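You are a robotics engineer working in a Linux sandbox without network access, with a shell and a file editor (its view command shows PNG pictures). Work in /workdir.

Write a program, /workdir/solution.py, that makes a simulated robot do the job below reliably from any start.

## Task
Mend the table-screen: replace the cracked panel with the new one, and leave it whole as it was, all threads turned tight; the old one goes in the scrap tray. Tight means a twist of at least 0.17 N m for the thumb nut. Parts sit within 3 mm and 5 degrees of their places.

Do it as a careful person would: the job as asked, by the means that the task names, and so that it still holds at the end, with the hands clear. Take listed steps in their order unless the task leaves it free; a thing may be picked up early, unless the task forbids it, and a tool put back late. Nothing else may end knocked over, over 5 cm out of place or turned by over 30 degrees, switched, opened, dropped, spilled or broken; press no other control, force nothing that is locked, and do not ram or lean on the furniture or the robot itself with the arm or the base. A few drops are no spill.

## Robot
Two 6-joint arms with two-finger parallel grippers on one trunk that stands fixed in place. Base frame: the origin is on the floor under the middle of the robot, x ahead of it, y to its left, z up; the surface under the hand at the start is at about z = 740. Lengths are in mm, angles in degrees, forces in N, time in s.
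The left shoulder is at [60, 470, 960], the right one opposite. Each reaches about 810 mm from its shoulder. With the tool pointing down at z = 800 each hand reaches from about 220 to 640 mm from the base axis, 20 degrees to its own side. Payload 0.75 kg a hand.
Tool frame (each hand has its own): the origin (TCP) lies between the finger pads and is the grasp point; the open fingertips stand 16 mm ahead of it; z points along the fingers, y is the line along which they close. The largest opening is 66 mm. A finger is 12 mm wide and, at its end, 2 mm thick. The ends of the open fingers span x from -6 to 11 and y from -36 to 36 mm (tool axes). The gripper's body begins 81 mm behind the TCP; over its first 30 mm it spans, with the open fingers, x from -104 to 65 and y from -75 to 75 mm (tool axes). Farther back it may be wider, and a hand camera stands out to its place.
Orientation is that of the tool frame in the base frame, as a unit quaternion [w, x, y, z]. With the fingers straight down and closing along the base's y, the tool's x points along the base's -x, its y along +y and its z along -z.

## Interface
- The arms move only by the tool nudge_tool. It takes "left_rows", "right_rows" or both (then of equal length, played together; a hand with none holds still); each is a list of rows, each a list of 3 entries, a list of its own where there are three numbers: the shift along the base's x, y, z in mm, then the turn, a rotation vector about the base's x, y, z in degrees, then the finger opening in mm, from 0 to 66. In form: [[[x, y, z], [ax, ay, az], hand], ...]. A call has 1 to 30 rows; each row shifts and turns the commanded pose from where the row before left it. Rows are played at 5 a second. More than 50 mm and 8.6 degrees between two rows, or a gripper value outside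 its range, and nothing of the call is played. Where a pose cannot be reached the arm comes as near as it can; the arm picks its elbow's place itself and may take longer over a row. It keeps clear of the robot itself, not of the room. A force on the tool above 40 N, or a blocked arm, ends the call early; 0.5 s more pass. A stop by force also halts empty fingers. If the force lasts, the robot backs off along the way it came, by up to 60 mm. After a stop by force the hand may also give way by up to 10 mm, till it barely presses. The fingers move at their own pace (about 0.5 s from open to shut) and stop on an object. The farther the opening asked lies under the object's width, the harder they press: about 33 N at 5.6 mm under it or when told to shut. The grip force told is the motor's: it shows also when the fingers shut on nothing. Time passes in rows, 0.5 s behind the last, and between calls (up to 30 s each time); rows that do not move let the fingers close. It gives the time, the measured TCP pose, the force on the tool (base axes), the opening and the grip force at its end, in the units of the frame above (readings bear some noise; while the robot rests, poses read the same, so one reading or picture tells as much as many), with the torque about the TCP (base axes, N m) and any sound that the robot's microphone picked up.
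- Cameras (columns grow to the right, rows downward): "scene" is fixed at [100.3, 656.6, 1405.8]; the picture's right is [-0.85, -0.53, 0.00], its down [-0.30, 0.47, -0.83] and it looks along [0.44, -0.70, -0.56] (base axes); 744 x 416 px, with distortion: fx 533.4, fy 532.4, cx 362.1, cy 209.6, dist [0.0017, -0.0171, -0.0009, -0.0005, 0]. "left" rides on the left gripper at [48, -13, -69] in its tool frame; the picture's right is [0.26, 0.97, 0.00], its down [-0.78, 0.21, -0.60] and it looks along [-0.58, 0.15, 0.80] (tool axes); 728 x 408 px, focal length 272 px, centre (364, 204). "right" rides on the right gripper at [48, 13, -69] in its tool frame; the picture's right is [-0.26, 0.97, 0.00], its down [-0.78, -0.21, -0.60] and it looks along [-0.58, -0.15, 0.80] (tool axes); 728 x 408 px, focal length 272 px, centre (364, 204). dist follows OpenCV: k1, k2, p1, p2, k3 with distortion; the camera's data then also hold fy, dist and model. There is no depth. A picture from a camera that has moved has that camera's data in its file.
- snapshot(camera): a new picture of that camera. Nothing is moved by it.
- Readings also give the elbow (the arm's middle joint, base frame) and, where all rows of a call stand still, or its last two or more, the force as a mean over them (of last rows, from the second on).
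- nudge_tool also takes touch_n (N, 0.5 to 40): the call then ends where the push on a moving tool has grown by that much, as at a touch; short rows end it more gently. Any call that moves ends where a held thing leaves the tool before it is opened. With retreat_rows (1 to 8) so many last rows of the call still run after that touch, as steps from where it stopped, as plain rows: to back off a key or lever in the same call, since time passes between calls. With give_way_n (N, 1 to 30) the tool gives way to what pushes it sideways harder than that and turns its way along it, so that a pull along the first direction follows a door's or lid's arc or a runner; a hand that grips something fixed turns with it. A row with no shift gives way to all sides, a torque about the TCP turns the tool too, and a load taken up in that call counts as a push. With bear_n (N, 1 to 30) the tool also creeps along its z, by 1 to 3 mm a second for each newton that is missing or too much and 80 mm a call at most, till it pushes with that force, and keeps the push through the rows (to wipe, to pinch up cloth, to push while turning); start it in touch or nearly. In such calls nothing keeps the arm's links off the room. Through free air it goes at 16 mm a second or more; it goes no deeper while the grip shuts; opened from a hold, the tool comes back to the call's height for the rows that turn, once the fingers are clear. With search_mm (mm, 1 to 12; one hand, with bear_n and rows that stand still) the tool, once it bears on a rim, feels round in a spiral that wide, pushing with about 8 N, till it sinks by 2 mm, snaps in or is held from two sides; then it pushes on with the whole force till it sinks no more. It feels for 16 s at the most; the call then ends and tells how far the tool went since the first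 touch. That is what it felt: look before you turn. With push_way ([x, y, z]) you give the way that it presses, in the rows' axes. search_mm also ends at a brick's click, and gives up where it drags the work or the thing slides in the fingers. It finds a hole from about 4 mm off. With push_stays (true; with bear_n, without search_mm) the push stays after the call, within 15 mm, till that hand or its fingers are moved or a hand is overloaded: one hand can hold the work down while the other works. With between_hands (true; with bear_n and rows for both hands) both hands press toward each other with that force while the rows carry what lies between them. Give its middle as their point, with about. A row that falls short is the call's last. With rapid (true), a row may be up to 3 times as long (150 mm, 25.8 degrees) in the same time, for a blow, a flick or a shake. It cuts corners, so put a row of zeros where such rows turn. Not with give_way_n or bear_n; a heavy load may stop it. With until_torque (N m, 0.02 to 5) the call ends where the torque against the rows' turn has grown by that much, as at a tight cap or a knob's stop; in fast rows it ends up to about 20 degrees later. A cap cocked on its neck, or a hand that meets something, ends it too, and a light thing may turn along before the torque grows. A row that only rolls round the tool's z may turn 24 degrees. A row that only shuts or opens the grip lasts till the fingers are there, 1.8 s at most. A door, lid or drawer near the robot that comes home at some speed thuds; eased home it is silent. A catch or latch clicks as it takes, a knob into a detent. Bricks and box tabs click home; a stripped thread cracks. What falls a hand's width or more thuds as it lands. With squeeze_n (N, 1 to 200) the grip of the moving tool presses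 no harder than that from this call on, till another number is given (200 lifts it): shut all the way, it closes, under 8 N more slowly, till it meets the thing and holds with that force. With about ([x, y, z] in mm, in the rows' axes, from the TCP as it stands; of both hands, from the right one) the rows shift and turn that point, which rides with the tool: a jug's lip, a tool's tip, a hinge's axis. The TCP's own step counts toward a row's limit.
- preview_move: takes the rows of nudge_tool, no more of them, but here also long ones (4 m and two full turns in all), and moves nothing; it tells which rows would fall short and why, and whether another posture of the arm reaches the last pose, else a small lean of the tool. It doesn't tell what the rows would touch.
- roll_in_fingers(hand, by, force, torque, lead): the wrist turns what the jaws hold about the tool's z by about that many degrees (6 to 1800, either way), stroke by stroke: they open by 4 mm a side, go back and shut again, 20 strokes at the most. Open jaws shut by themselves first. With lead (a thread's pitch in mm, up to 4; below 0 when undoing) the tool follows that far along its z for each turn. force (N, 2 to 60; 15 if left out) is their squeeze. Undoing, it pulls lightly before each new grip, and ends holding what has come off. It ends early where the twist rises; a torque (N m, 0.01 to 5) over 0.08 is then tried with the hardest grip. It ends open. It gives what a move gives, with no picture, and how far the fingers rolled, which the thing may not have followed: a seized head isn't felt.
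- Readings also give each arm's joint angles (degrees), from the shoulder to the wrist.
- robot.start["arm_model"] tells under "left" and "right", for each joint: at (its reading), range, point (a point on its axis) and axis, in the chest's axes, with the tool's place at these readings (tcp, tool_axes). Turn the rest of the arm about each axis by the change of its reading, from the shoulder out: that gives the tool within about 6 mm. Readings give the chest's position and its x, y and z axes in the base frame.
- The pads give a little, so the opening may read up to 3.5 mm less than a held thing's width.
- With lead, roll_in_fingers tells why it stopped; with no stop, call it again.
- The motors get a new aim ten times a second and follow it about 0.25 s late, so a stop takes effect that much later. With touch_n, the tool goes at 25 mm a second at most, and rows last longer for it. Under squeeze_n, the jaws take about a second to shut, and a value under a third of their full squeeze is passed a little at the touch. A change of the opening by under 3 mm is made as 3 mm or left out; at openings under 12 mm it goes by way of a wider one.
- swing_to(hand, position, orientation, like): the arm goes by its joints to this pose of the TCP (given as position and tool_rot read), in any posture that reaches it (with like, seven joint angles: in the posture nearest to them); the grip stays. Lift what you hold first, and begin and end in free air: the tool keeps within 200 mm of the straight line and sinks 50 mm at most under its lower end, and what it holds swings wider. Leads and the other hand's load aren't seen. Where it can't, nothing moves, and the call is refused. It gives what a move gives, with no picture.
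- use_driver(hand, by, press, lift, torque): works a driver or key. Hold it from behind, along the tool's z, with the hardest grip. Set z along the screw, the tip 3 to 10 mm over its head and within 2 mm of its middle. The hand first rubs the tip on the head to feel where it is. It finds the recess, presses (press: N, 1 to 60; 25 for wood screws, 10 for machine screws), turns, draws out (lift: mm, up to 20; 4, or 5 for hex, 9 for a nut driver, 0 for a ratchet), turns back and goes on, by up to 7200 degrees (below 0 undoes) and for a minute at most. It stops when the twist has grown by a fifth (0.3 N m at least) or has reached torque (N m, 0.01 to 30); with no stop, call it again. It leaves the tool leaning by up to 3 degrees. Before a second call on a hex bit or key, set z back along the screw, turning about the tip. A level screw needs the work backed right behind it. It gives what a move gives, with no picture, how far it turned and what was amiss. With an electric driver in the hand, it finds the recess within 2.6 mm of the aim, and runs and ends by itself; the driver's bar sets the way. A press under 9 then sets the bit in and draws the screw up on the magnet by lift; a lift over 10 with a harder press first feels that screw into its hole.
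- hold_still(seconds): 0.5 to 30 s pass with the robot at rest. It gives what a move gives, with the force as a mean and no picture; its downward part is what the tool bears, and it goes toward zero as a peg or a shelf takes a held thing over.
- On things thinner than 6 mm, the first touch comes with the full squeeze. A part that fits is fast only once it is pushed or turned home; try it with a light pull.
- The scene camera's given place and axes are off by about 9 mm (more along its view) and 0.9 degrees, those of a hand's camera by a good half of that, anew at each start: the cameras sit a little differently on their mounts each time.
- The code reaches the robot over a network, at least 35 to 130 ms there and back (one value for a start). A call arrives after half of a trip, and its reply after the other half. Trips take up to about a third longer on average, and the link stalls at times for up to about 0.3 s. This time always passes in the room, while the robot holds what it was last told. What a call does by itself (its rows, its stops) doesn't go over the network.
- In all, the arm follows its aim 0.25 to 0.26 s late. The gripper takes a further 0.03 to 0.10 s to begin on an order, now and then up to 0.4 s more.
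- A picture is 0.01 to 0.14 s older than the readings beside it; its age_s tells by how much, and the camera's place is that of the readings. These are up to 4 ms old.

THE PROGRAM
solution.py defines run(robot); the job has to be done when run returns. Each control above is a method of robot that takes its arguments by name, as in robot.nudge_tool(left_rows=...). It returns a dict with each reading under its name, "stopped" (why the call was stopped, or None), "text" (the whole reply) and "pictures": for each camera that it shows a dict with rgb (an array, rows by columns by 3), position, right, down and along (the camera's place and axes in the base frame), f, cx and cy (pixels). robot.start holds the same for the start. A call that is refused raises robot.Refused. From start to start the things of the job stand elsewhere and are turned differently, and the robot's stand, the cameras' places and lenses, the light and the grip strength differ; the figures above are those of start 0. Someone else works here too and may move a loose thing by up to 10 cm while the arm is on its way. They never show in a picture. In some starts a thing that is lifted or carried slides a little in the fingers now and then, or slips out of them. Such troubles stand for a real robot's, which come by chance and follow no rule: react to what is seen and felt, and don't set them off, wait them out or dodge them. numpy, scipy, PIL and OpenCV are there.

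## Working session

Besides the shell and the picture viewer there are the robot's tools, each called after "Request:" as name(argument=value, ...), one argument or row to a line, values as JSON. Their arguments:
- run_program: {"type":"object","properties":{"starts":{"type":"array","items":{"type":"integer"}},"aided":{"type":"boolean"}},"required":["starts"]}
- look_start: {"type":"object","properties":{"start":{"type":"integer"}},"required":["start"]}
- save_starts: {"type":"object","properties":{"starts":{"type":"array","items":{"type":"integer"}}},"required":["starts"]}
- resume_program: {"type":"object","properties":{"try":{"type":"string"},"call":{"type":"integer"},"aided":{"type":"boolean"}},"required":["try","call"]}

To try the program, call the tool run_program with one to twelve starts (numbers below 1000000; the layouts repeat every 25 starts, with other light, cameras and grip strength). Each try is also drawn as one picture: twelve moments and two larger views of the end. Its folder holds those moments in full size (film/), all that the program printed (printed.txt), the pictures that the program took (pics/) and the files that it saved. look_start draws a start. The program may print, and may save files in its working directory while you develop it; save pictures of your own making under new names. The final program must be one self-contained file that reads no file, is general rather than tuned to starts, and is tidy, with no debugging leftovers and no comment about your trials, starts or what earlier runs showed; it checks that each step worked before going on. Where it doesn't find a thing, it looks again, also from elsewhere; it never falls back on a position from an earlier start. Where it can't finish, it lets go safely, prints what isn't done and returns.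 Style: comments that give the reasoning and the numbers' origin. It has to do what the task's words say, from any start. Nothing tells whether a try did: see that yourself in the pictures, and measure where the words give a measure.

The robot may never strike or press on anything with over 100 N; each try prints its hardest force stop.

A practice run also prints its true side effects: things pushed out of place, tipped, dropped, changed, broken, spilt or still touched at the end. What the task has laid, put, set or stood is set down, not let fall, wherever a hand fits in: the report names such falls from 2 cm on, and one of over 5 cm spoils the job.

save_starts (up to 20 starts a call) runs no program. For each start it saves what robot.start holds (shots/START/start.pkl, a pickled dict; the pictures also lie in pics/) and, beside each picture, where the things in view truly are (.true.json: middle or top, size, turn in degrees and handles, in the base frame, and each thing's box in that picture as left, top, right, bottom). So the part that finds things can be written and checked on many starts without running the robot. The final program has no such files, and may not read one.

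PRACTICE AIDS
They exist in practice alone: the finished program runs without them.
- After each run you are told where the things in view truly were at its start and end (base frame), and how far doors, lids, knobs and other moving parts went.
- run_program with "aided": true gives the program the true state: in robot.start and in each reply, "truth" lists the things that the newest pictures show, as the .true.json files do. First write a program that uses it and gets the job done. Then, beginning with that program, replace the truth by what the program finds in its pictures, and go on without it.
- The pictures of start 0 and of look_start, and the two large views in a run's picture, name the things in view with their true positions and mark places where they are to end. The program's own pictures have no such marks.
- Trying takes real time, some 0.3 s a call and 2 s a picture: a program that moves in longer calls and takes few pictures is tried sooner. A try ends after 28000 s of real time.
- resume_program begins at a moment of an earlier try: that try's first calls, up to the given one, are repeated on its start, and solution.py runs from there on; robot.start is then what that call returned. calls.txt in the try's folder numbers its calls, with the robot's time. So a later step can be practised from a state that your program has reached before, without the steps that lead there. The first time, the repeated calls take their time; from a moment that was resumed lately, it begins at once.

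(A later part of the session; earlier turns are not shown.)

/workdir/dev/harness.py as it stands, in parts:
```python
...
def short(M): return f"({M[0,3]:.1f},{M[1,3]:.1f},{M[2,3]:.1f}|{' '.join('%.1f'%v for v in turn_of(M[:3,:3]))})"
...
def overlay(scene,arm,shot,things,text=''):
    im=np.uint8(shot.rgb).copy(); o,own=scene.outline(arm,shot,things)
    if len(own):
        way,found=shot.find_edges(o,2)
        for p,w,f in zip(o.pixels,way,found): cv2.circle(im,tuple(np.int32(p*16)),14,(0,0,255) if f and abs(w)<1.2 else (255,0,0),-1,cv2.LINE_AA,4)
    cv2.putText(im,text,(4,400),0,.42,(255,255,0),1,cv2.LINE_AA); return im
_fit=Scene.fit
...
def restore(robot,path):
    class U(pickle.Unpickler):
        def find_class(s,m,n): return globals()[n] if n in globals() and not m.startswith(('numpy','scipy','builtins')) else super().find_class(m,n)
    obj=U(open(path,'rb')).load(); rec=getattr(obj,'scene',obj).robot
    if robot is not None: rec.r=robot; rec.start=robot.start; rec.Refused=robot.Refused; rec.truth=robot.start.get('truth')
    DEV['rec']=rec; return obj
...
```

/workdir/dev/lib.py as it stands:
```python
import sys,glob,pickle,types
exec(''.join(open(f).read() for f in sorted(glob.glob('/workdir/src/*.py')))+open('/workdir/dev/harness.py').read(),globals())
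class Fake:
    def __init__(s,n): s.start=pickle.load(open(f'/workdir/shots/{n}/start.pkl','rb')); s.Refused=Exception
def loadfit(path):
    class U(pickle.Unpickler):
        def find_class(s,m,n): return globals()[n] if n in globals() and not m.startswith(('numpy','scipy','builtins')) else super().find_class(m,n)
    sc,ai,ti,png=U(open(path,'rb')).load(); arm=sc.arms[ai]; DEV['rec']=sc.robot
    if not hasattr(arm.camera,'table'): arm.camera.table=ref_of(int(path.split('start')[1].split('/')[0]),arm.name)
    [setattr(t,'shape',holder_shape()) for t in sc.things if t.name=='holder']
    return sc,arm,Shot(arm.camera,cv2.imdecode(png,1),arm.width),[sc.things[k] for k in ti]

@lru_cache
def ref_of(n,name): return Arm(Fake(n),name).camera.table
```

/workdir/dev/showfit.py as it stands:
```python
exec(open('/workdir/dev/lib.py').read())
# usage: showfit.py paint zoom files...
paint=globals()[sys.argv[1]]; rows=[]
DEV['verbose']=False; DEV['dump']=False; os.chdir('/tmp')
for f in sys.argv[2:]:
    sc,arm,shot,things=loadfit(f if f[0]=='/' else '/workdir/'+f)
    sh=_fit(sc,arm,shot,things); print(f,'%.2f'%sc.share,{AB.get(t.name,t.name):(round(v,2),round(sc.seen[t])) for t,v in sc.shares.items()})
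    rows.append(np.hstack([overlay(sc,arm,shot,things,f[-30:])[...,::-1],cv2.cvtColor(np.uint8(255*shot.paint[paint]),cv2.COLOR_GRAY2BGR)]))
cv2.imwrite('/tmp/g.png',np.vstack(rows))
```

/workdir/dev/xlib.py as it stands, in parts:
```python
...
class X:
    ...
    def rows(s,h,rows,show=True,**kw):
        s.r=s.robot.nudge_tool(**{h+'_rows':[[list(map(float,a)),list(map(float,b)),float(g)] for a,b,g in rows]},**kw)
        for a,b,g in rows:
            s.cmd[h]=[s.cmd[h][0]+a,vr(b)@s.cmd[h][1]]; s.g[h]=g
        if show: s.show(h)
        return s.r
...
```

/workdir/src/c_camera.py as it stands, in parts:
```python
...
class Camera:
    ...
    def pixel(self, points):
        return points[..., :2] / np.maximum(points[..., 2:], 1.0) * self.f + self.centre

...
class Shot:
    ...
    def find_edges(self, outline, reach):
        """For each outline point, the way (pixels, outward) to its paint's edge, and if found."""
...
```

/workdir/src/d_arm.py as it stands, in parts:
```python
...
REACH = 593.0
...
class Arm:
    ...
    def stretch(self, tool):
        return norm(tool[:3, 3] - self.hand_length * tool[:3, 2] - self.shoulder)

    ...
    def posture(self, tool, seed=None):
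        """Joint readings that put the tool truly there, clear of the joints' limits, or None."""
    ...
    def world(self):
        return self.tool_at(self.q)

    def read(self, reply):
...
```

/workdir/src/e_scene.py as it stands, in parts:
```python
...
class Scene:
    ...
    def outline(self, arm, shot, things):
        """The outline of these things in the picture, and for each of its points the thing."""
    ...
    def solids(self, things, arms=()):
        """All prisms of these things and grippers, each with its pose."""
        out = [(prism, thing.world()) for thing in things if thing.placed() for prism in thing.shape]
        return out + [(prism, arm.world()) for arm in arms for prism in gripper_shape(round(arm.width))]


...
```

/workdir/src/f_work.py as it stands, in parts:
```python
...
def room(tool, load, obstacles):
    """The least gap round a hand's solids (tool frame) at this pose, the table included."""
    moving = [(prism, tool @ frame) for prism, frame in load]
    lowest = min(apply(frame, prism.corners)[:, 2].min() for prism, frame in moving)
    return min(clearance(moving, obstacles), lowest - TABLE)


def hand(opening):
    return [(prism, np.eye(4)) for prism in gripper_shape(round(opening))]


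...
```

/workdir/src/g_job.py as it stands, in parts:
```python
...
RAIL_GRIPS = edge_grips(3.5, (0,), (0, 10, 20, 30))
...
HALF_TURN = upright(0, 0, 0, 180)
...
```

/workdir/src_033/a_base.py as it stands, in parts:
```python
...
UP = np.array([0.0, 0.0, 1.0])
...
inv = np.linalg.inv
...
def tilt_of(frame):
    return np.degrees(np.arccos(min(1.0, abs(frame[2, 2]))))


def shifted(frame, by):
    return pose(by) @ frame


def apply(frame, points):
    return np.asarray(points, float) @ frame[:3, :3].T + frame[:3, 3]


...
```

Request:
run_program(
  starts=[1,3,12,18,15],
  aided=true,
)

```text
start 1: the program ran to its end; ended at 707 s after 279 calls; force stops 0; side effects: screen stand was pushed out of place; picture: runs/034_start1/film.png
truly, at the start (base frame, mm): new panel middle [454.0, 308.0, 807.0], turned 10.0 degrees; crest rail middle [490.0, 95.0, 894.0], turned -90.0 degrees; thumb nut middle [490.0, 183.0, 899.0], turned -90.0 degrees; thumb nut middle [490.0, 7.0, 899.0], turned -90.0 degrees; cracked panel middle [490.0, 95.0, 819.0], turned -90.0 degrees; scrap tray top [421.0, -149.0, 744.0], turned -90.0 degrees; table screen stand middle [490.0, 95.0, 822.0], turned -90.0 degrees; slotted holder middle [454.0, 308.0, 755.0], turned 10.0 degrees; scrap tray middle [421.0, -149.0, 755.0], turned -90.0 degrees; table screen leaflet middle [693.0, 169.0, 873.0], turned -98.0 degrees
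truly, at the end (base frame, mm): new panel middle [454.0, 308.0, 807.0], turned 10.0 degrees; crest rail middle [413.0, 429.0, 754.0], turned 180.0 degrees; thumb nut middle [482.0, 177.0, 747.0], turned -136.0 degrees; thumb nut middle [482.0, 77.0, 747.0], turned -114.0 degrees; cracked panel middle [418.0, -127.0, 747.0], turned 0.0 degrees; scrap tray top [421.0, -149.0, 744.0], turned -90.0 degrees; slotted holder middle [454.0, 308.0, 755.0], turned 10.0 degrees; table screen stand middle [368.0, 92.0, 822.0], turned -92.0 degrees; scrap tray middle [421.0, -149.0, 755.0], turned -90.0 degrees
TROUBLE the new panel isn't seen where it should be
TROUBLE the new panel isn't seen where it should be
TROUBLE the new panel isn't seen where it should be
TROUBLE the new panel isn't seen where it should be
TROUBLE the new panel isn't seen where it should be

start 3: the program ran to its end; ended at 726 s after 301 calls; force stops 1, the hardest at 40 N; side effects: screen panel is still touched; picture: runs/034_start3/film.png
truly, at the start (base frame, mm): new panel middle [341.0, 151.0, 807.0], turned 12.0 degrees; crest rail middle [440.0, -55.0, 894.0], turned -90.0 degrees; thumb nut middle [440.0, 33.0, 899.0], turned -90.0 degrees; thumb nut middle [440.0, -143.0, 899.0], turned -90.0 degrees; cracked panel middle [440.0, -55.0, 819.0], turned -90.0 degrees; scrap tray top [369.0, -302.0, 744.0], turned -91.0 degrees; slotted holder middle [341.0, 151.0, 755.0], turned 12.0 degrees; table screen stand middle [440.0, -55.0, 822.0], turned -90.0 degrees; scrap tray middle [369.0, -302.0, 755.0], turned -91.0 degrees; table screen leaflet middle [614.0, 15.0, 873.0], turned -90.0 degrees
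truly, at the end (base frame, mm): new panel middle [207.0, 328.0, 1049.0], turned 179.0 degrees; crest rail middle [283.0, -28.0, 754.0], turned -91.0 degrees; thumb nut middle [331.0, 25.0, 747.0], turned 128.0 degrees; thumb nut middle [330.0, -122.0, 747.0], turned 42.0 degrees; cracked panel middle [369.0, -324.0, 747.0], turned -1.0 degrees; scrap tray top [369.0, -302.0, 744.0], turned -91.0 degrees; scrap tray middle [369.0, -302.0, 755.0], turned -91.0 degrees; red t-shirt middle [383.0, 450.0, 770.0], its own corners (two of the hem, then the upper outer ends) [[306.0, 471.0, 742.0], [372.0, 421.0, 745.0], [371.0, 364.0, 741.0], [328.0, 539.0, 741.0]], the middle of its top edge [482.0, 425.0, 749.0], 18% lying open; slotted holder middle [341.0, 152.0, 755.0], turned 13.0 degrees
TROUBLE the left arm was stopped in row 16 (left hand): the force on the tool passed its limit at 40 N (the readings are from after the stop); the commanded pose is now the measured one
TROUBLE the left arm can't reach [457. -29. 965.]
TROUBLE the left arm can't reach [454. -30. 966.]
TROUBLE the left arm can't reach [455. -30. 966.]
TROUBLE the left arm can't reach [453. -30. 966.]

start 12: the program ran to its end; ended at 975 s after 449 calls; force stops 2, the hardest at 44 N; side effects: screen stand was pushed out of place; screen panel is still touched; picture: runs/034_start12/film.png
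truly, at the start (base frame, mm): new panel middle [343.0, 140.0, 807.0], turned -7.0 degrees; crest rail middle [440.0, -55.0, 894.0], turned -90.0 degrees; thumb nut middle [440.0, 33.0, 899.0], turned -90.0 degrees; thumb nut middle [440.0, -143.0, 899.0], turned -90.0 degrees; cracked panel middle [440.0, -55.0, 819.0], turned -90.0 degrees; scrap tray top [398.0, -291.0, 744.0], turned -91.0 degrees; slotted holder middle [343.0, 140.0, 755.0], turned -7.0 degrees; table screen stand middle [440.0, -55.0, 822.0], turned -90.0 degrees; scrap tray middle [398.0, -291.0, 755.0], turned -91.0 degrees; table screen leaflet middle [617.0, 27.0, 873.0], turned -89.0 degrees; red t-shirt middle [383.0, 450.0, 770.0], its own corners (two of the hem, then the upper outer ends) [[306.0, 471.0, 742.0], [372.0, 421.0, 745.0], [371.0, 364.0, 741.0], [328.0, 539.0, 741.0]], the middle of its top edge [482.0, 425.0, 749.0], 18% lying open
truly, at the end (base frame, mm): new panel middle [270.0, 332.0, 1070.0], turned 0.0 degrees; crest rail middle [268.0, -25.0, 754.0], turned -89.0 degrees; thumb nut middle [315.0, 29.0, 747.0], turned 119.0 degrees; thumb nut middle [317.0, -116.0, 747.0], turned 19.0 degrees; cracked panel middle [398.0, -268.0, 747.0], turned -1.0 degrees; scrap tray top [398.0, -291.0, 744.0], turned -91.0 degrees; red t-shirt middle [383.0, 450.0, 770.0], its own corners (two of the hem, then the upper outer ends) [[306.0, 471.0, 742.0], [372.0, 421.0, 745.0], [371.0, 364.0, 741.0], [328.0, 539.0, 741.0]], the middle of its top edge [482.0, 425.0, 749.0], 18% lying open; scrap tray middle [398.0, -291.0, 755.0], turned -91.0 degrees; slotted holder middle [336.0, 161.0, 755.0], turned 9.0 degrees
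TROUBLE the new panel doesn't go in
TROUBLE the new panel sticks half way in
TROUBLE the left arm was stopped in row 16 (left hand): the force on the tool passed its limit at 40 N (the readings are from after the stop); the commanded pose is now the measured one
TROUBLE the left arm was stopped in row 15 (left hand): the force on the tool passed its limit at 44 N (the readings are from after the stop); the commanded pose is now the measured one
TROUBLE the new panel or the screen isn't seen where it should be

start 18: the program ran to its end; ended at 1220 s after 603 calls; force stops 0; side effects: none; picture: runs/034_start18/film.png
truly, at the start (base frame, mm): new panel middle [413.0, 290.0, 807.0], turned 30.0 degrees; crest rail middle [440.0, 95.0, 894.0], turned -90.0 degrees; thumb nut middle [440.0, 183.0, 899.0], turned -90.0 degrees; thumb nut middle [440.0, 7.0, 899.0], turned -90.0 degrees; cracked panel middle [440.0, 95.0, 819.0], turned -90.0 degrees; scrap tray top [400.0, -133.0, 744.0], turned -95.0 degrees; scrap tray middle [400.0, -133.0, 755.0], turned -95.0 degrees; table screen stand middle [440.0, 95.0, 822.0], turned -90.0 degrees; slotted holder middle [413.0, 290.0, 755.0], turned 30.0 degrees; table screen leaflet middle [604.0, 237.0, 873.0], turned -90.0 degrees
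truly, at the end (base frame, mm): new panel middle [435.0, 96.0, 819.0], turned -89.0 degrees; crest rail middle [435.0, 98.0, 894.0], turned -89.0 degrees; thumb nut middle [434.0, 185.0, 899.0], turned 146.0 degrees; thumb nut middle [436.0, 9.0, 899.0], turned 157.0 degrees; cracked panel middle [398.0, -114.0, 747.0], turned -3.0 degrees; scrap tray top [400.0, -137.0, 744.0], turned -93.0 degrees; slotted holder middle [413.0, 291.0, 755.0], turned 30.0 degrees; scrap tray middle [400.0, -137.0, 755.0], turned -93.0 degrees; red t-shirt middle [383.0, 600.0, 770.0], its own corners (two of the hem, then the upper outer ends) [[306.0, 621.0, 742.0], [372.0, 571.0, 745.0], [371.0, 514.0, 741.0], [328.0, 689.0, 741.0]], the middle of its top edge [482.0, 575.0, 749.0], 18% lying open; table screen stand middle [435.0, 97.0, 822.0], turned -89.0 degrees; table screen leaflet middle [604.0, 237.0, 873.0], turned -90.0 degrees
TROUBLE the left thumb nut isn't seen where it should be
done

start 15: the program ran to its end; ended at 691 s after 281 calls; force stops 0; side effects: none; picture: runs/034_start15/film.png
truly, at the start (base frame, mm): new panel middle [364.0, 183.0, 807.0], turned 7.0 degrees; crest rail middle [440.0, -5.0, 894.0], turned -90.0 degrees; thumb nut middle [440.0, 83.0, 899.0], turned -90.0 degrees; thumb nut middle [440.0, -93.0, 899.0], turned -90.0 degrees; cracked panel middle [440.0, -5.0, 819.0], turned -90.0 degrees; scrap tray top [369.0, -227.0, 744.0], turned -92.0 degrees; slotted holder middle [364.0, 183.0, 755.0], turned 7.0 degrees; table screen stand middle [440.0, -5.0, 822.0], turned -90.0 degrees; scrap tray middle [369.0, -227.0, 755.0], turned -92.0 degrees; table screen leaflet middle [633.0, 71.0, 873.0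], turned -95.0 degrees
truly, at the end (base frame, mm): new panel middle [443.0, -7.0, 819.0], turned -89.0 degrees; crest rail middle [275.0, 35.0, 754.0], turned -89.0 degrees; thumb nut middle [334.0, 61.0, 747.0], turned 116.0 degrees; thumb nut middle [336.0, -77.0, 747.0], turned 41.0 degrees; cracked panel middle [370.0, -205.0, 747.0], turned -2.0 degrees; scrap tray top [369.0, -227.0, 744.0], turned -92.0 degrees; scrap tray middle [369.0, -227.0, 755.0], turned -92.0 degrees; red t-shirt middle [383.0, 500.0, 770.0], its own corners (two of the hem, then the upper outer ends) [[306.0, 521.0, 742.0], [372.0, 471.0, 745.0], [371.0, 414.0, 741.0], [328.0, 589.0, 741.0]], the middle of its top edge [482.0, 475.0, 749.0], 18% lying open; slotted holder middle [364.0, 183.0, 755.0], turned 7.0 degrees
TROUBLE no grip on the rail is within reach
TROUBLE no grip on the rail is within reach
TROUBLE no grip on the rail is within reach
TROUBLE no grip on the rail is within reach
TROUBLE no grip on the rail is within reach
```

```bash
cd /workdir; f(){ grep -v CHECKP runs/034_start$1/log.txt | sed -n "/$2/,\$p" | cut -c1-190 | head -$3; echo; }; f 1 "STEP fetch new" 8;  f 3 "STEP fetch new" 16; f 12 "STEP fetch new" 60; grep -B3 TROUBLE runs/034_start18/log.txt | cut -c1-170
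```

```text
[219 561s] STEP fetch new panel    
[222 571s]   fit l 0.93 new:0.93/69 s0.6 new(454.6,309.9,747.9|-0.0 0.0 100.4)
[225 580s]   fit l FAIL 0.30 new:0.30/66 s2.4 new(454.6,309.9,747.9|-0.0 0.0 100.4)
[226 580s]   fit l FAIL 0.40 new:0.40/66 s0.4 new(454.6,309.9,747.9|-0.0 0.0 100.4)
[226 580s] TROUBLE the new panel isn't seen where it should be
[230 585s] STEP look_over
[233 594s]   fit l 1.00 screen:1.00/70 s0.7 screen(367.4,93.0,740.1|0.1 -0.2 -1.0)
[233 594s] STEP fetch new panel    

[225 522s] STEP fetch new panel    
[228 530s]   fit l 0.86 new:0.86/61 s0.3 new(340.8,154.6,748.0|-0.0 0.0 103.3)
[231 539s]   fit l 1.00 new:1.00/44 s0.5 new(340.1,154.6,748.0|-0.0 0.0 103.1)
[234 547s] STEP set_in left 
[239 570s]   fit r 0.82 new:0.80/81 screen:0.86/55 s1.7 new(-17.6,-0.1,118.9|-109.7 110.1 -30.4) screen(436.0,-31.9,739.8|0.2 0.1 -0.3)
[241 578s]   fit r 0.90 new:0.93/67 screen:0.84/30 s1.8 new(-17.4,-0.2,118.9|-109.8 110.1 -30.3) screen(437.3,-32.4,739.6|0.3 0.0 0.2)
[244 584s]   fit r 0.90 new:0.91/70 screen:0.89/53 s2.7 new(-18.1,-0.7,118.5|-109.7 110.1 -30.4) screen(437.9,-32.3,739.6|0.3 0.1 0.1)
[244 584s] seen [  0.01  -0.18   0.02  -0.19   1.23 135.42]
[248 589s]   fit r 0.89 new:0.92/67 screen:0.85/51 s1.2 new(-18.5,-0.8,118.6|-109.5 109.8 -30.5) screen(438.0,-32.4,739.6|0.3 0.1 0.0)
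[248 589s] seen [  0.28  -0.35   0.23   1.64   0.55 125.78]
[252 594s] settled [ -0.17  -0.15   0.05   1.08  -0.45 124.97]
[254 597s]   fit r 0.91 new:0.96/62 screen:0.85/48 s3.3 new(-17.3,-1.1,119.1|-110.5 111.5 -29.2) screen(438.3,-32.6,739.7|0.3 0.1 -0.1)
[254 597s] seen [ -2.36   0.46   0.54   1.55  -0.96 115.28]
[256 604s]   fit r FAIL 0.35 new:0.50/57 screen:0.15/40 s4.3 new(-17.3,-1.1,119.1|-110.5 111.5 -29.2) screen(438.3,-32.6,739.7|0.3 0.1 -0.1)
[257 604s]   fit r 0.88 new:0.92/52 screen:0.83/40 s5.5 new(9.3,5.9,96.0|-117.6 118.3 -25.5) screen(446.3,-55.6,739.6|0.4 0.1 -0.4)
[257 604s] seen [-14.91   0.59   0.51   1.83  -7.06 100.18]

[227 534s] STEP fetch new panel    
[230 542s]   fit l 0.98 new:0.98/73 s2.1 new(346.2,138.0,747.6|0.0 -0.2 82.7)
[234 553s]   fit l 1.00 new:1.00/53 s0.6 new(346.4,138.0,747.5|0.0 -0.2 82.8)
[237 561s] STEP set_in left 
[241 581s]   fit r 0.87 new:0.82/71 screen:0.91/70 s1.4 new(-28.8,1.6,104.0|-111.8 110.4 -29.5) screen(424.2,-37.4,740.0|-0.5 -0.4 -0.4)
[244 592s]   fit r 0.85 new:0.81/52 screen:0.91/41 s2.3 new(-29.3,1.1,103.5|-111.8 110.4 -29.5) screen(425.1,-36.8,739.9|-0.5 -0.5 -0.5)
[247 597s]   fit r 0.85 new:0.87/65 screen:0.81/29 s3.0 new(-29.2,1.6,104.1|-110.6 109.9 -31.1) screen(425.3,-36.8,739.8|-0.4 -0.5 -0.7)
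[247 597s] seen [  1.43   0.44   0.39  -1.47  -1.17 133.77]
[249 600s]   fit r 0.89 new:0.94/64 screen:0.76/27 s3.3 new(-31.2,1.6,104.9|-108.9 108.5 -32.0) screen(425.6,-36.1,739.6|-0.3 -0.5 -0.7)
[249 600s] seen [  2.05  -0.67   0.16  -0.26   1.22 122.41]
[253 605s] settled [  0.12  -0.01   0.09   0.27   0.5  124.02]
[255 608s]   fit r 0.87 new:0.90/58 screen:0.80/25 s2.6 new(-31.3,2.1,104.0|-109.2 108.2 -33.2) screen(425.2,-36.6,739.3|-0.3 -0.5 -0.6)
[255 608s] seen [ -0.49   0.21  -0.77  -0.99  -4.89 120.55]
[259 613s]   fit r 0.87 new:0.93/59 screen:0.75/27 s3.1 new(-31.4,2.5,104.0|-108.5 107.4 -34.2) screen(424.6,-36.1,739.5|-0.4 -0.5 -0.4)
[259 613s] seen [  1.26  -0.03  -0.45  -0.71  -0.99 124.6 ]
[262 618s] settled [  0.02  -0.02  -0.2   -0.42   0.07 124.92]
[264 621s]   fit r 0.88 new:0.90/59 screen:0.85/26 s2.4 new(-31.5,2.7,103.4|-107.7 106.9 -35.2) screen(424.1,-35.1,739.8|-0.5 -0.4 -0.3)
[264 621s] seen [  0.78  -0.29  -0.21  -1.32  -3.64 119.74]
[268 626s]   fit r 0.88 new:0.95/57 screen:0.75/27 s2.3 new(-31.6,2.9,103.4|-107.5 106.1 -35.8) screen(423.5,-34.8,739.9|-0.5 -0.3 -0.1)
[268 626s] seen [  0.79  -0.26  -0.73  -0.71  -0.76 125.16]
[272 632s] settled [  0.06   0.11  -0.05  -1.2    0.19 124.63]
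[274 634s]   fit r 0.85 new:0.86/56 screen:0.84/24 s2.3 new(-31.8,3.2,102.5|-106.4 104.9 -37.1) screen(423.2,-34.4,740.0|-0.5 -0.3 -0.0)
[274 634s] seen [  0.9   -0.47  -0.58  -2.56  -5.8  119.57]
[278 640s]   fit r 0.84 new:0.92/61 screen:0.67/27 s2.7 new(-32.1,3.7,101.5|-106.1 104.8 -38.1) screen(422.9,-34.3,740.0|-0.5 -0.2 0.1)
[278 640s] seen [  0.55   0.46  -0.21  -2.21  -0.24 126.31]
[282 645s] settled [  0.01  -0.08  -0.14  -1.08  -0.68 125.26]
[284 648s]   fit r 0.68 new:0.73/60 screen:0.58/27 s3.0 new(-32.4,4.3,100.8|-105.3 103.8 -39.6) screen(423.2,-34.1,740.1|-0.5 -0.2 0.4)
[284 648s] seen [  0.62   0.07  -0.61  -2.32  -4.62 120.99]
[288 654s]   fit r 0.68 new:0.78/62 screen:0.46/29 s2.3 new(-32.4,4.5,99.6|-104.8 103.3 -40.5) screen(423.1,-33.9,740.1|-0.5 -0.0 0.5)
[288 654s] seen [  0.71   0.11  -0.47  -2.28  -0.99 127.06]
[292 659s] settled [ -0.21  -0.01  -0.21  -1.09  -1.26 125.91]
[294 662s]   fit r 0.61 new:0.67/61 screen:0.50/28 s3.0 new(-32.5,4.7,98.8|-103.8 102.1 -41.7) screen(424.2,-33.9,740.3|-0.6 0.1 1.1)
[294 662s] seen [  0.82  -0.83  -0.98  -3.09  -5.49 122.51]
[298 668s]   fit r 0.70 new:0.81/61 screen:0.48/29 s3.1 new(-32.9,5.3,97.8|-102.9 101.5 -43.0) screen(424.1,-33.8,740.3|-0.6 0.2 1.4)
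[298 668s] seen [  1.44   0.4   -0.47  -3.02   0.04 125.95]
[302 673s] settled [ -0.23  -0.06  -0.13  -1.26  -1.79 126.37]
[304 676s]   fit r FAIL 0.59 new:0.62/56 screen:0.54/29 s4.5 new(-32.9,5.3,97.8|-102.9 101.5 -43.0) screen(424.1,-33.8,740.3|-0.6 0.2 1.4)
[305 676s]   fit r 0.83 new:0.81/48 screen:0.86/33 s1.9 new(-40.9,5.5,91.6|-99.6 97.9 -47.3) screen(423.6,-21.1,740.2|-0.8 0.2 2.5)
[305 676s] seen [  4.3   -0.39  -1.49  -2.47 -10.39 121.24]
[305 676s] TROUBLE the new panel doesn't go in
[308 680s] STEP look_over
[311 691s]   fit r 0.82 screen:0.82/56 s1.1 screen(425.1,-15.3,739.8|-0.6 0.2 2.4)
[311 691s] STEP set_in left 
[315 705s]   fit r 0.74 new:0.59/75 screen:0.92/61 s6.9 new(-64.1,4.4,87.9|-98.2 92.2 -50.7) screen(414.9,-10.3,739.6|-0.5 -0.3 -0.2)
[317 712s]   fit r 0.78 new:0.71/78 screen:0.98/26 s5.8 new(-63.5,3.5,88.7|-97.9 92.4 -50.1) screen(413.9,-12.2,740.3|-0.5 -0.5 -0.8)
[320 718s]   fit r 0.96 new:0.98/57 screen:0.94/50 s6.8 new(-65.0,1.5,87.9|-96.3 93.2 -49.1) screen(415.4,-11.4,739.9|-0.4 -0.6 -0.9)
[320 718s] seen [  0.04  -0.58   2.39   5.53   3.15 133.18]
[324 723s]   fit r 0.96 new:0.97/58 screen:0.95/46 s2.0 new(-66.0,1.3,87.7|-96.3 93.7 -49.0) screen(415.4,-11.4,739.7|-0.3 -0.7 -0.9)
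[324 723s] seen [ -0.04   0.11   0.27   1.15   2.33 123.43]
[328 729s] settled [  0.15  -0.16   0.03   0.59   0.51 125.17]
[330 732s]   fit r 0.99 new:1.00/55 screen:0.98/43 s1.4 new(-66.5,1.2,87.8|-96.2 93.8 -49.1) screen(415.5,-11.9,739.5|-0.3 -0.7 -0.8)
[330 732s] seen [  0.07  -0.04  -0.08   1.47   1.64 111.96]
[332 738s]   fit r 0.96 new:0.89/23 screen:1.00/34 s3.0 new(-66.3,1.3,87.7|-95.5 92.7 -51.0) screen(416.9,-16.0,739.4|-0.2 -0.7 -0.7)
[332 738s] seen [ 0.46  0.82 -0.41  0.29  1.21 11.81]
[334 742s]   fit r 0.99 new:0.97/24 screen:1.00/32 s3.6 new(-66.5,1.7,87.7|-94.9 91.1 -51.1) screen(420.1,-19.6,739.5|-0.2 -0.6 0.3)
[334 742s] seen [-0.67 -0.9  -0.27  1.28 -3.51 15.07]
[336 745s]   fit r 0.95 new:0.94/37 screen:0.96/27 s5.6 new(-66.7,1.8,87.1|-92.4 88.4 -52.5) screen(426.9,-25.8,739.6|-0.3 -0.6 1.5)
[336 745s] seen [ 0.05 -1.12  0.25  0.73 -6.96 18.99]
[336 745s] TROUBLE the new panel sticks half way in
[339 749s] STEP look_over

[308 733s]   fit l 1.00 nutL:1.00/22 s0.4 nutL(291.0,139.6,740.1|-0.0 0.0 179.8)
[311 741s]   fit l FAIL 0.00 nutL:0.00/34 s0.0 nutL(291.0,139.6,740.1|0.0 0.0 0.0)
[312 741s]   fit l FAIL 0.00 nutL:0.00/34 s0.0 nutL(291.0,139.6,740.1|0.0 0.0 0.0)
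[312 741s] TROUBLE the left thumb nut isn't seen where it should be
```

```bash
cd /workdir; for d in runs/02[5-9]_* runs/03[0-4]_*; do awk -v d=$d '/STEP set_in/{k++} /STEP (fetch|start|tight)/{on=0} /STEP set_in/{on=1; printf "\n%s %s:",d,$5} on&&/ (seen|free) \[/{sub(/^[^]]*\] /,""); gsub(/  +/," "); printf " %s",$0}' $d/log.txt; done | grep -v "^$" | sed 's/seen //g; s/\[ /[/g; s/ \]/]/g' | cut -c6-330 | grep -v start12; ls runs/034_start12/L025*jpg
```

```text
025_start0 left: [-0.14 0.1 -0.12 0.05 -0.05 111.95] free [0.04 -0.03 -0.04 -0.15 0. -0.38]
025_start0 left: [-0.12 0.27 -0.09 -1.13 0.71 18.04] free [-0.06 0.05 -0.16 0.5 -0.29 -0.12]
033_start3 left: [0.02 -0.37 0.18 1.49 0.06 124.66] [0.65 -0.55 0.15 0.99 2.11 110.97] [0.1 -0.31 0.1 1.1 0.68 -0.89] free [-0.08 -0.05 0.09 -0.11 0. -0.49]
033_start3 right: [-0.16 -0.66 -0.5 -0.68 -0.57 28.5] [-0.39 0.49 -0.12 0.24 -1.19 16.14] [-0.08 -0.07 -0.09 1.62 -0.71 -0.62] free [0.17 0.01 -0.16 0.49 0.24 -0.42]
033_start5 left: [-0.96 0.79 -0.3 -2.06 -1.96 126.42] [1.61 -1.55 -0.07 0.66 1.28 112.28] [0.03 -1.8 -0.26 0.13 -0.3 -0.56] free [0.04 -0.04 -0.1 0.13 0. 0.19]
033_start5 left: [-0.64 -1.66 -0.31 0.23 -0.84 30.93] [-0.36 -0.71 -0.31 -1.98 -0.78 17.05] [-0.89 1.13 -0.15 0. -1.03 1.1] free [-0.21 0.02 0.02 0.3 -0.23 -0.79]
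034_start15 left: [0.3 0.37 0.02 -1.19 0.52 134.38] [-0.34 0.03 -0.07 0.14 -0.37 123.61] [0.38 -0.08 0.05 0.2 2.24 110.48] [-0.16 -0.04 0.04 0.54 1.08 -0.51] free [-0.04 0.06 0.06 0.07 0. 0.26]
034_start18 left: [0.2 0.25 0.12 -2.03 -1.01 138.] [0.21 0.29 0.31 -1.33 1.51 124.28] [0.47 0.34 0.75 -1.26 1.22 111.34] [0.05 0.11 0.39 -1.76 2.29 0.15] free [-0.01 -0.26 0.25 -0.84 0.03 -0.65]
034_start18 left: [0.54 0.3 0.07 -2.23 -0.09 39.06] [0.29 -0.15 0.12 -1.52 1.23 31.11] [0.07 -0.2 0.2 -1.18 0.6 16.02] [0.39 0.87 -0.15 0.57 0.84 1.45] free [-0.13 0.01 -0.12 -0.08 0.45 -0.06]
034_start3 left: [0.01 -0.18 0.02 -0.19 1.23 135.42] [0.28 -0.35 0.23 1.64 0.55 125.78] [-2.36 0.46 0.54 1.55 -0.96 115.28] [-14.91 0.59 0.51 1.83 -7.06 100.18]
034_start3 left:
034_start3 left:
034_start3 left:
034_start3 left:
runs/034_start12/L0255_50r.jpg
runs/034_start12/L0259_51r.jpg
```

```bash
cd /workdir; cat > dev/zoom.py <<'E'
exec(open('/workdir/dev/lib.py').read())
# zoom.py z_local half scale files... : crop round the stand-frame point (0,0,z)
DEV['verbose']=False; DEV['dump']=False
z,half,k=float(sys.argv[1]),int(sys.argv[2]),int(sys.argv[3]); rows=[]
for f in sys.argv[4:]:
    sc,arm,shot,things=loadfit(f); _fit(sc,arm,shot,things); row=[]
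    o,own=sc.outline(arm,shot,things); way,found=shot.find_edges(o,2)
    for y in (80,-80):
        c=np.int32(arm.camera.pixel(apply(inv(arm.world()@arm.camera.mount)@sc.things[0].world(),[0,y,z])))
        M=np.array([[k,0,(half-c[0])*k],[0,k,(half-c[1])*k]],float); im=cv2.warpAffine(np.uint8(shot.rgb),M,(2*half*k,2*half*k),flags=cv2.INTER_CUBIC)
        for p,w,fd in zip(o.pixels,way,found): cv2.circle(im,tuple(np.int32((p@M[:,:2].T+M[:,2]))),2,(0,0,255) if fd and abs(w)<1.2 else (255,0,0),-1)
        row.append(im)
    full=cv2.resize(overlay(sc,arm,shot,things,f[-22:]),None,fx=2*half*k/408,fy=2*half*k/408)
    rows.append(np.hstack([full]+row)[...,::-1])
cv2.imwrite('/tmp/g.png',np.vstack(rows))
E
OMP_NUM_THREADS=1 python3 dev/zoom.py 140 40 5 runs/034_start12/L0241*.pkl runs/034_start12/L0255*.pkl runs/034_start3/L0254*.pkl
```

```text
(no output)
```

View /tmp/g.png

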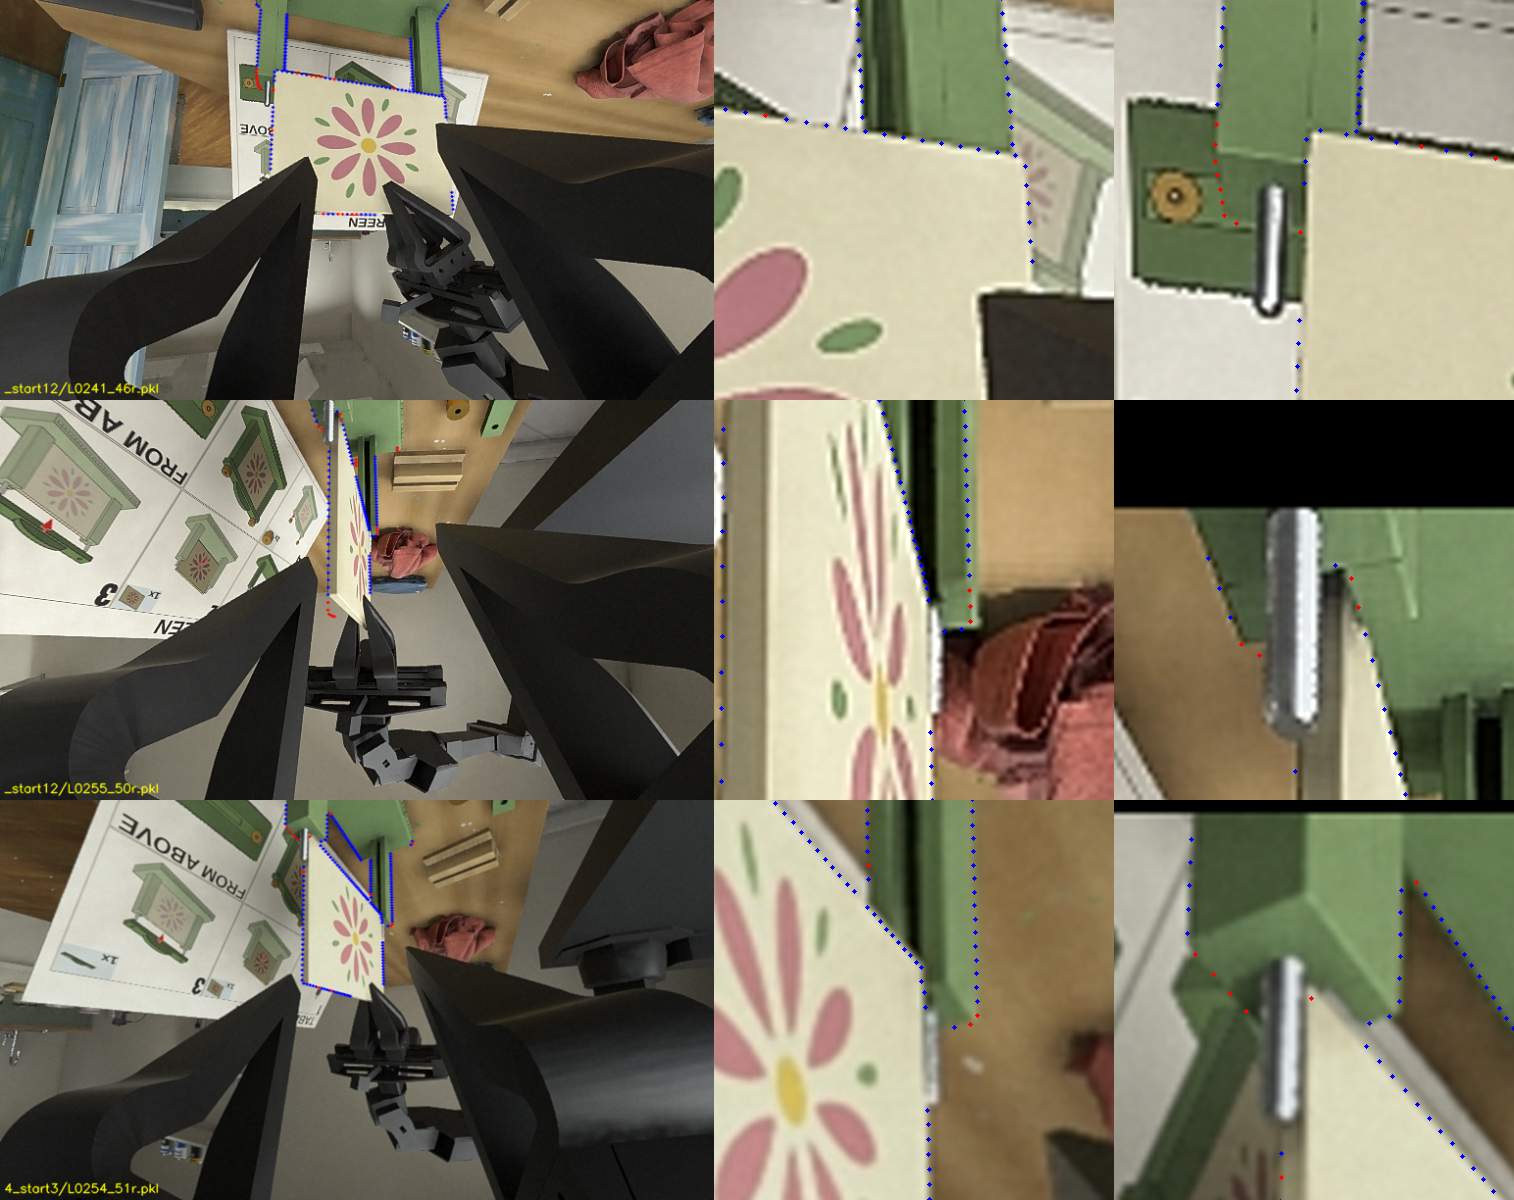

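```bash
cd /workdir; export OMP_NUM_THREADS=1; python3 dev/showfit.py CREAM runs/034_start1/L0225*.pkl; cp /tmp/g.png /tmp/g1.png; python3 dev/showfit.py BRASS runs/034_start18/L0311*.pkl; python3 - <<'E'
import cv2,numpy as np
cv2.imwrite('/tmp/g.png',np.vstack([cv2.imread('/tmp/g1.png'),cv2.imread('/tmp/g.png')]))
E
ls runs/034_start15/ck_*; cat > /tmp/t.py <<'E'
exec(open('/workdir/dev/lib.py').read())
f=sorted(glob.glob('/workdir/runs/034_start15/ck_*t.pkl'))[0]
job=restore(None,f); t=job.rail; where=t.world(); seat=job.stand.world()@job.seats[t]; print(short(where),short(seat))
obst=job.scene.solids([o for o in job.scene.things if o is not t])
for arm in job.arms:
  for flip in(np.eye(4),HALF_TURN):
    for g in RAIL_GRIPS:
        tools=[p@g for p in(where,shifted(where,UP*60),seat@flip,shifted(seat,UP*39)@flip)]
        if max(arm.stretch(x) for x in tools)<REACH+15: print(arm.name,flip[0,0].round(),round(tilt_of(g)),[round(arm.stretch(x)) for x in tools],[arm.posture(x) is not None for x in tools],[round(room(x,hand(44),obst),1) for x in tools])
E
python3 /tmp/t.py; grep -h '"new panel"' -A12 shots/0/pics/000_scene.true.json | tr -d ' \n' | cut -c1-300
```

```text
runs/034_start1/L0225_44l.pkl 0.30 {'new': (np.float64(0.3), 66), 'holder': (np.float64(0.0), 0)}
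runs/034_start18/L0311_63l.pkl 0.00 {'nutL': (np.float64(0.0), 34)}
runs/034_start15/ck_12.pkl
runs/034_start15/ck_151.pkl
runs/034_start15/ck_162.pkl
runs/034_start15/ck_172.pkl
runs/034_start15/ck_184.pkl
runs/034_start15/ck_194.pkl
runs/034_start15/ck_207.pkl
runs/034_start15/ck_216.pkl
runs/034_start15/ck_237.pkl
runs/034_start15/ck_240t.pkl
runs/034_start15/ck_244.pkl
runs/034_start15/ck_247.pkl
runs/034_start15/ck_250t.pkl
runs/034_start15/ck_254.pkl
runs/034_start15/ck_257.pkl
runs/034_start15/ck_260t.pkl
runs/034_start15/ck_264.pkl
runs/034_start15/ck_267.pkl
runs/034_start15/ck_270t.pkl
runs/034_start15/ck_274.pkl
runs/034_start15/ck_277.pkl
runs/034_start15/ck_280t.pkl
runs/034_start15/ck_40.pkl
runs/034_start15/ck_87.pkl
runs/034_start15/ck_98.pkl
(280.6,33.1,740.0|-0.0 -0.0 0.5) (447.4,-10.4,879.3|0.1 -0.5 1.4)
left 1.0 20 [422, 424, 571, 581] [True, True, True, True] [np.float64(1.2), 40.0, np.float64(18.8), 40.0]
left 1.0 30 [395, 394, 544, 553] [True, True, True, True] [np.float64(0.4), 40.0, np.float64(18.8), 40.0]
left -1.0 20 [560, 561, 571, 581] [True, True, True, True] [np.float64(1.2), 40.0, np.float64(18.8), 40.0]
left -1.0 30 [592, 591, 544, 553] [False, True, True, True] [np.float64(0.4), 40.0, np.float64(18.8), 40.0]
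right 1.0 10 [512, 515, 585, 596] [True, True, True, True] [np.float64(2.1), 40.0, np.float64(18.8), 40.0]
right 1.0 20 [481, 482, 558, 568] [True, True, True, True] [np.float64(1.2), 40.0, np.float64(18.8), 40.0]
right 1.0 30 [452, 452, 533, 542] [True, True, True, True] [np.float64(0.4), 40.0, np.float64(18.8), 40.0]
right -1.0 10 [587, 589, 585, 596] [True, True, True, True] [np.float64(2.1), 40.0, np.float64(18.8), 40.0]
{"time_s":0.0,"things":[{"name":"newpanel","centre":[382.0,222.0,807.0],"size":[161.0,6.0,118.0],"yaw":-23.0,"tilt":0,"foot_top_z":[748.0,866.0],"box":[317,300,385,426]},{"name":"crestrail","centre":[440.0,45.0,894.0],"size":[208.0,24.0,29.0],"yaw":-90.0,"tilt":0,"foot_top_z":[880.0,909.0],"box":[33
```

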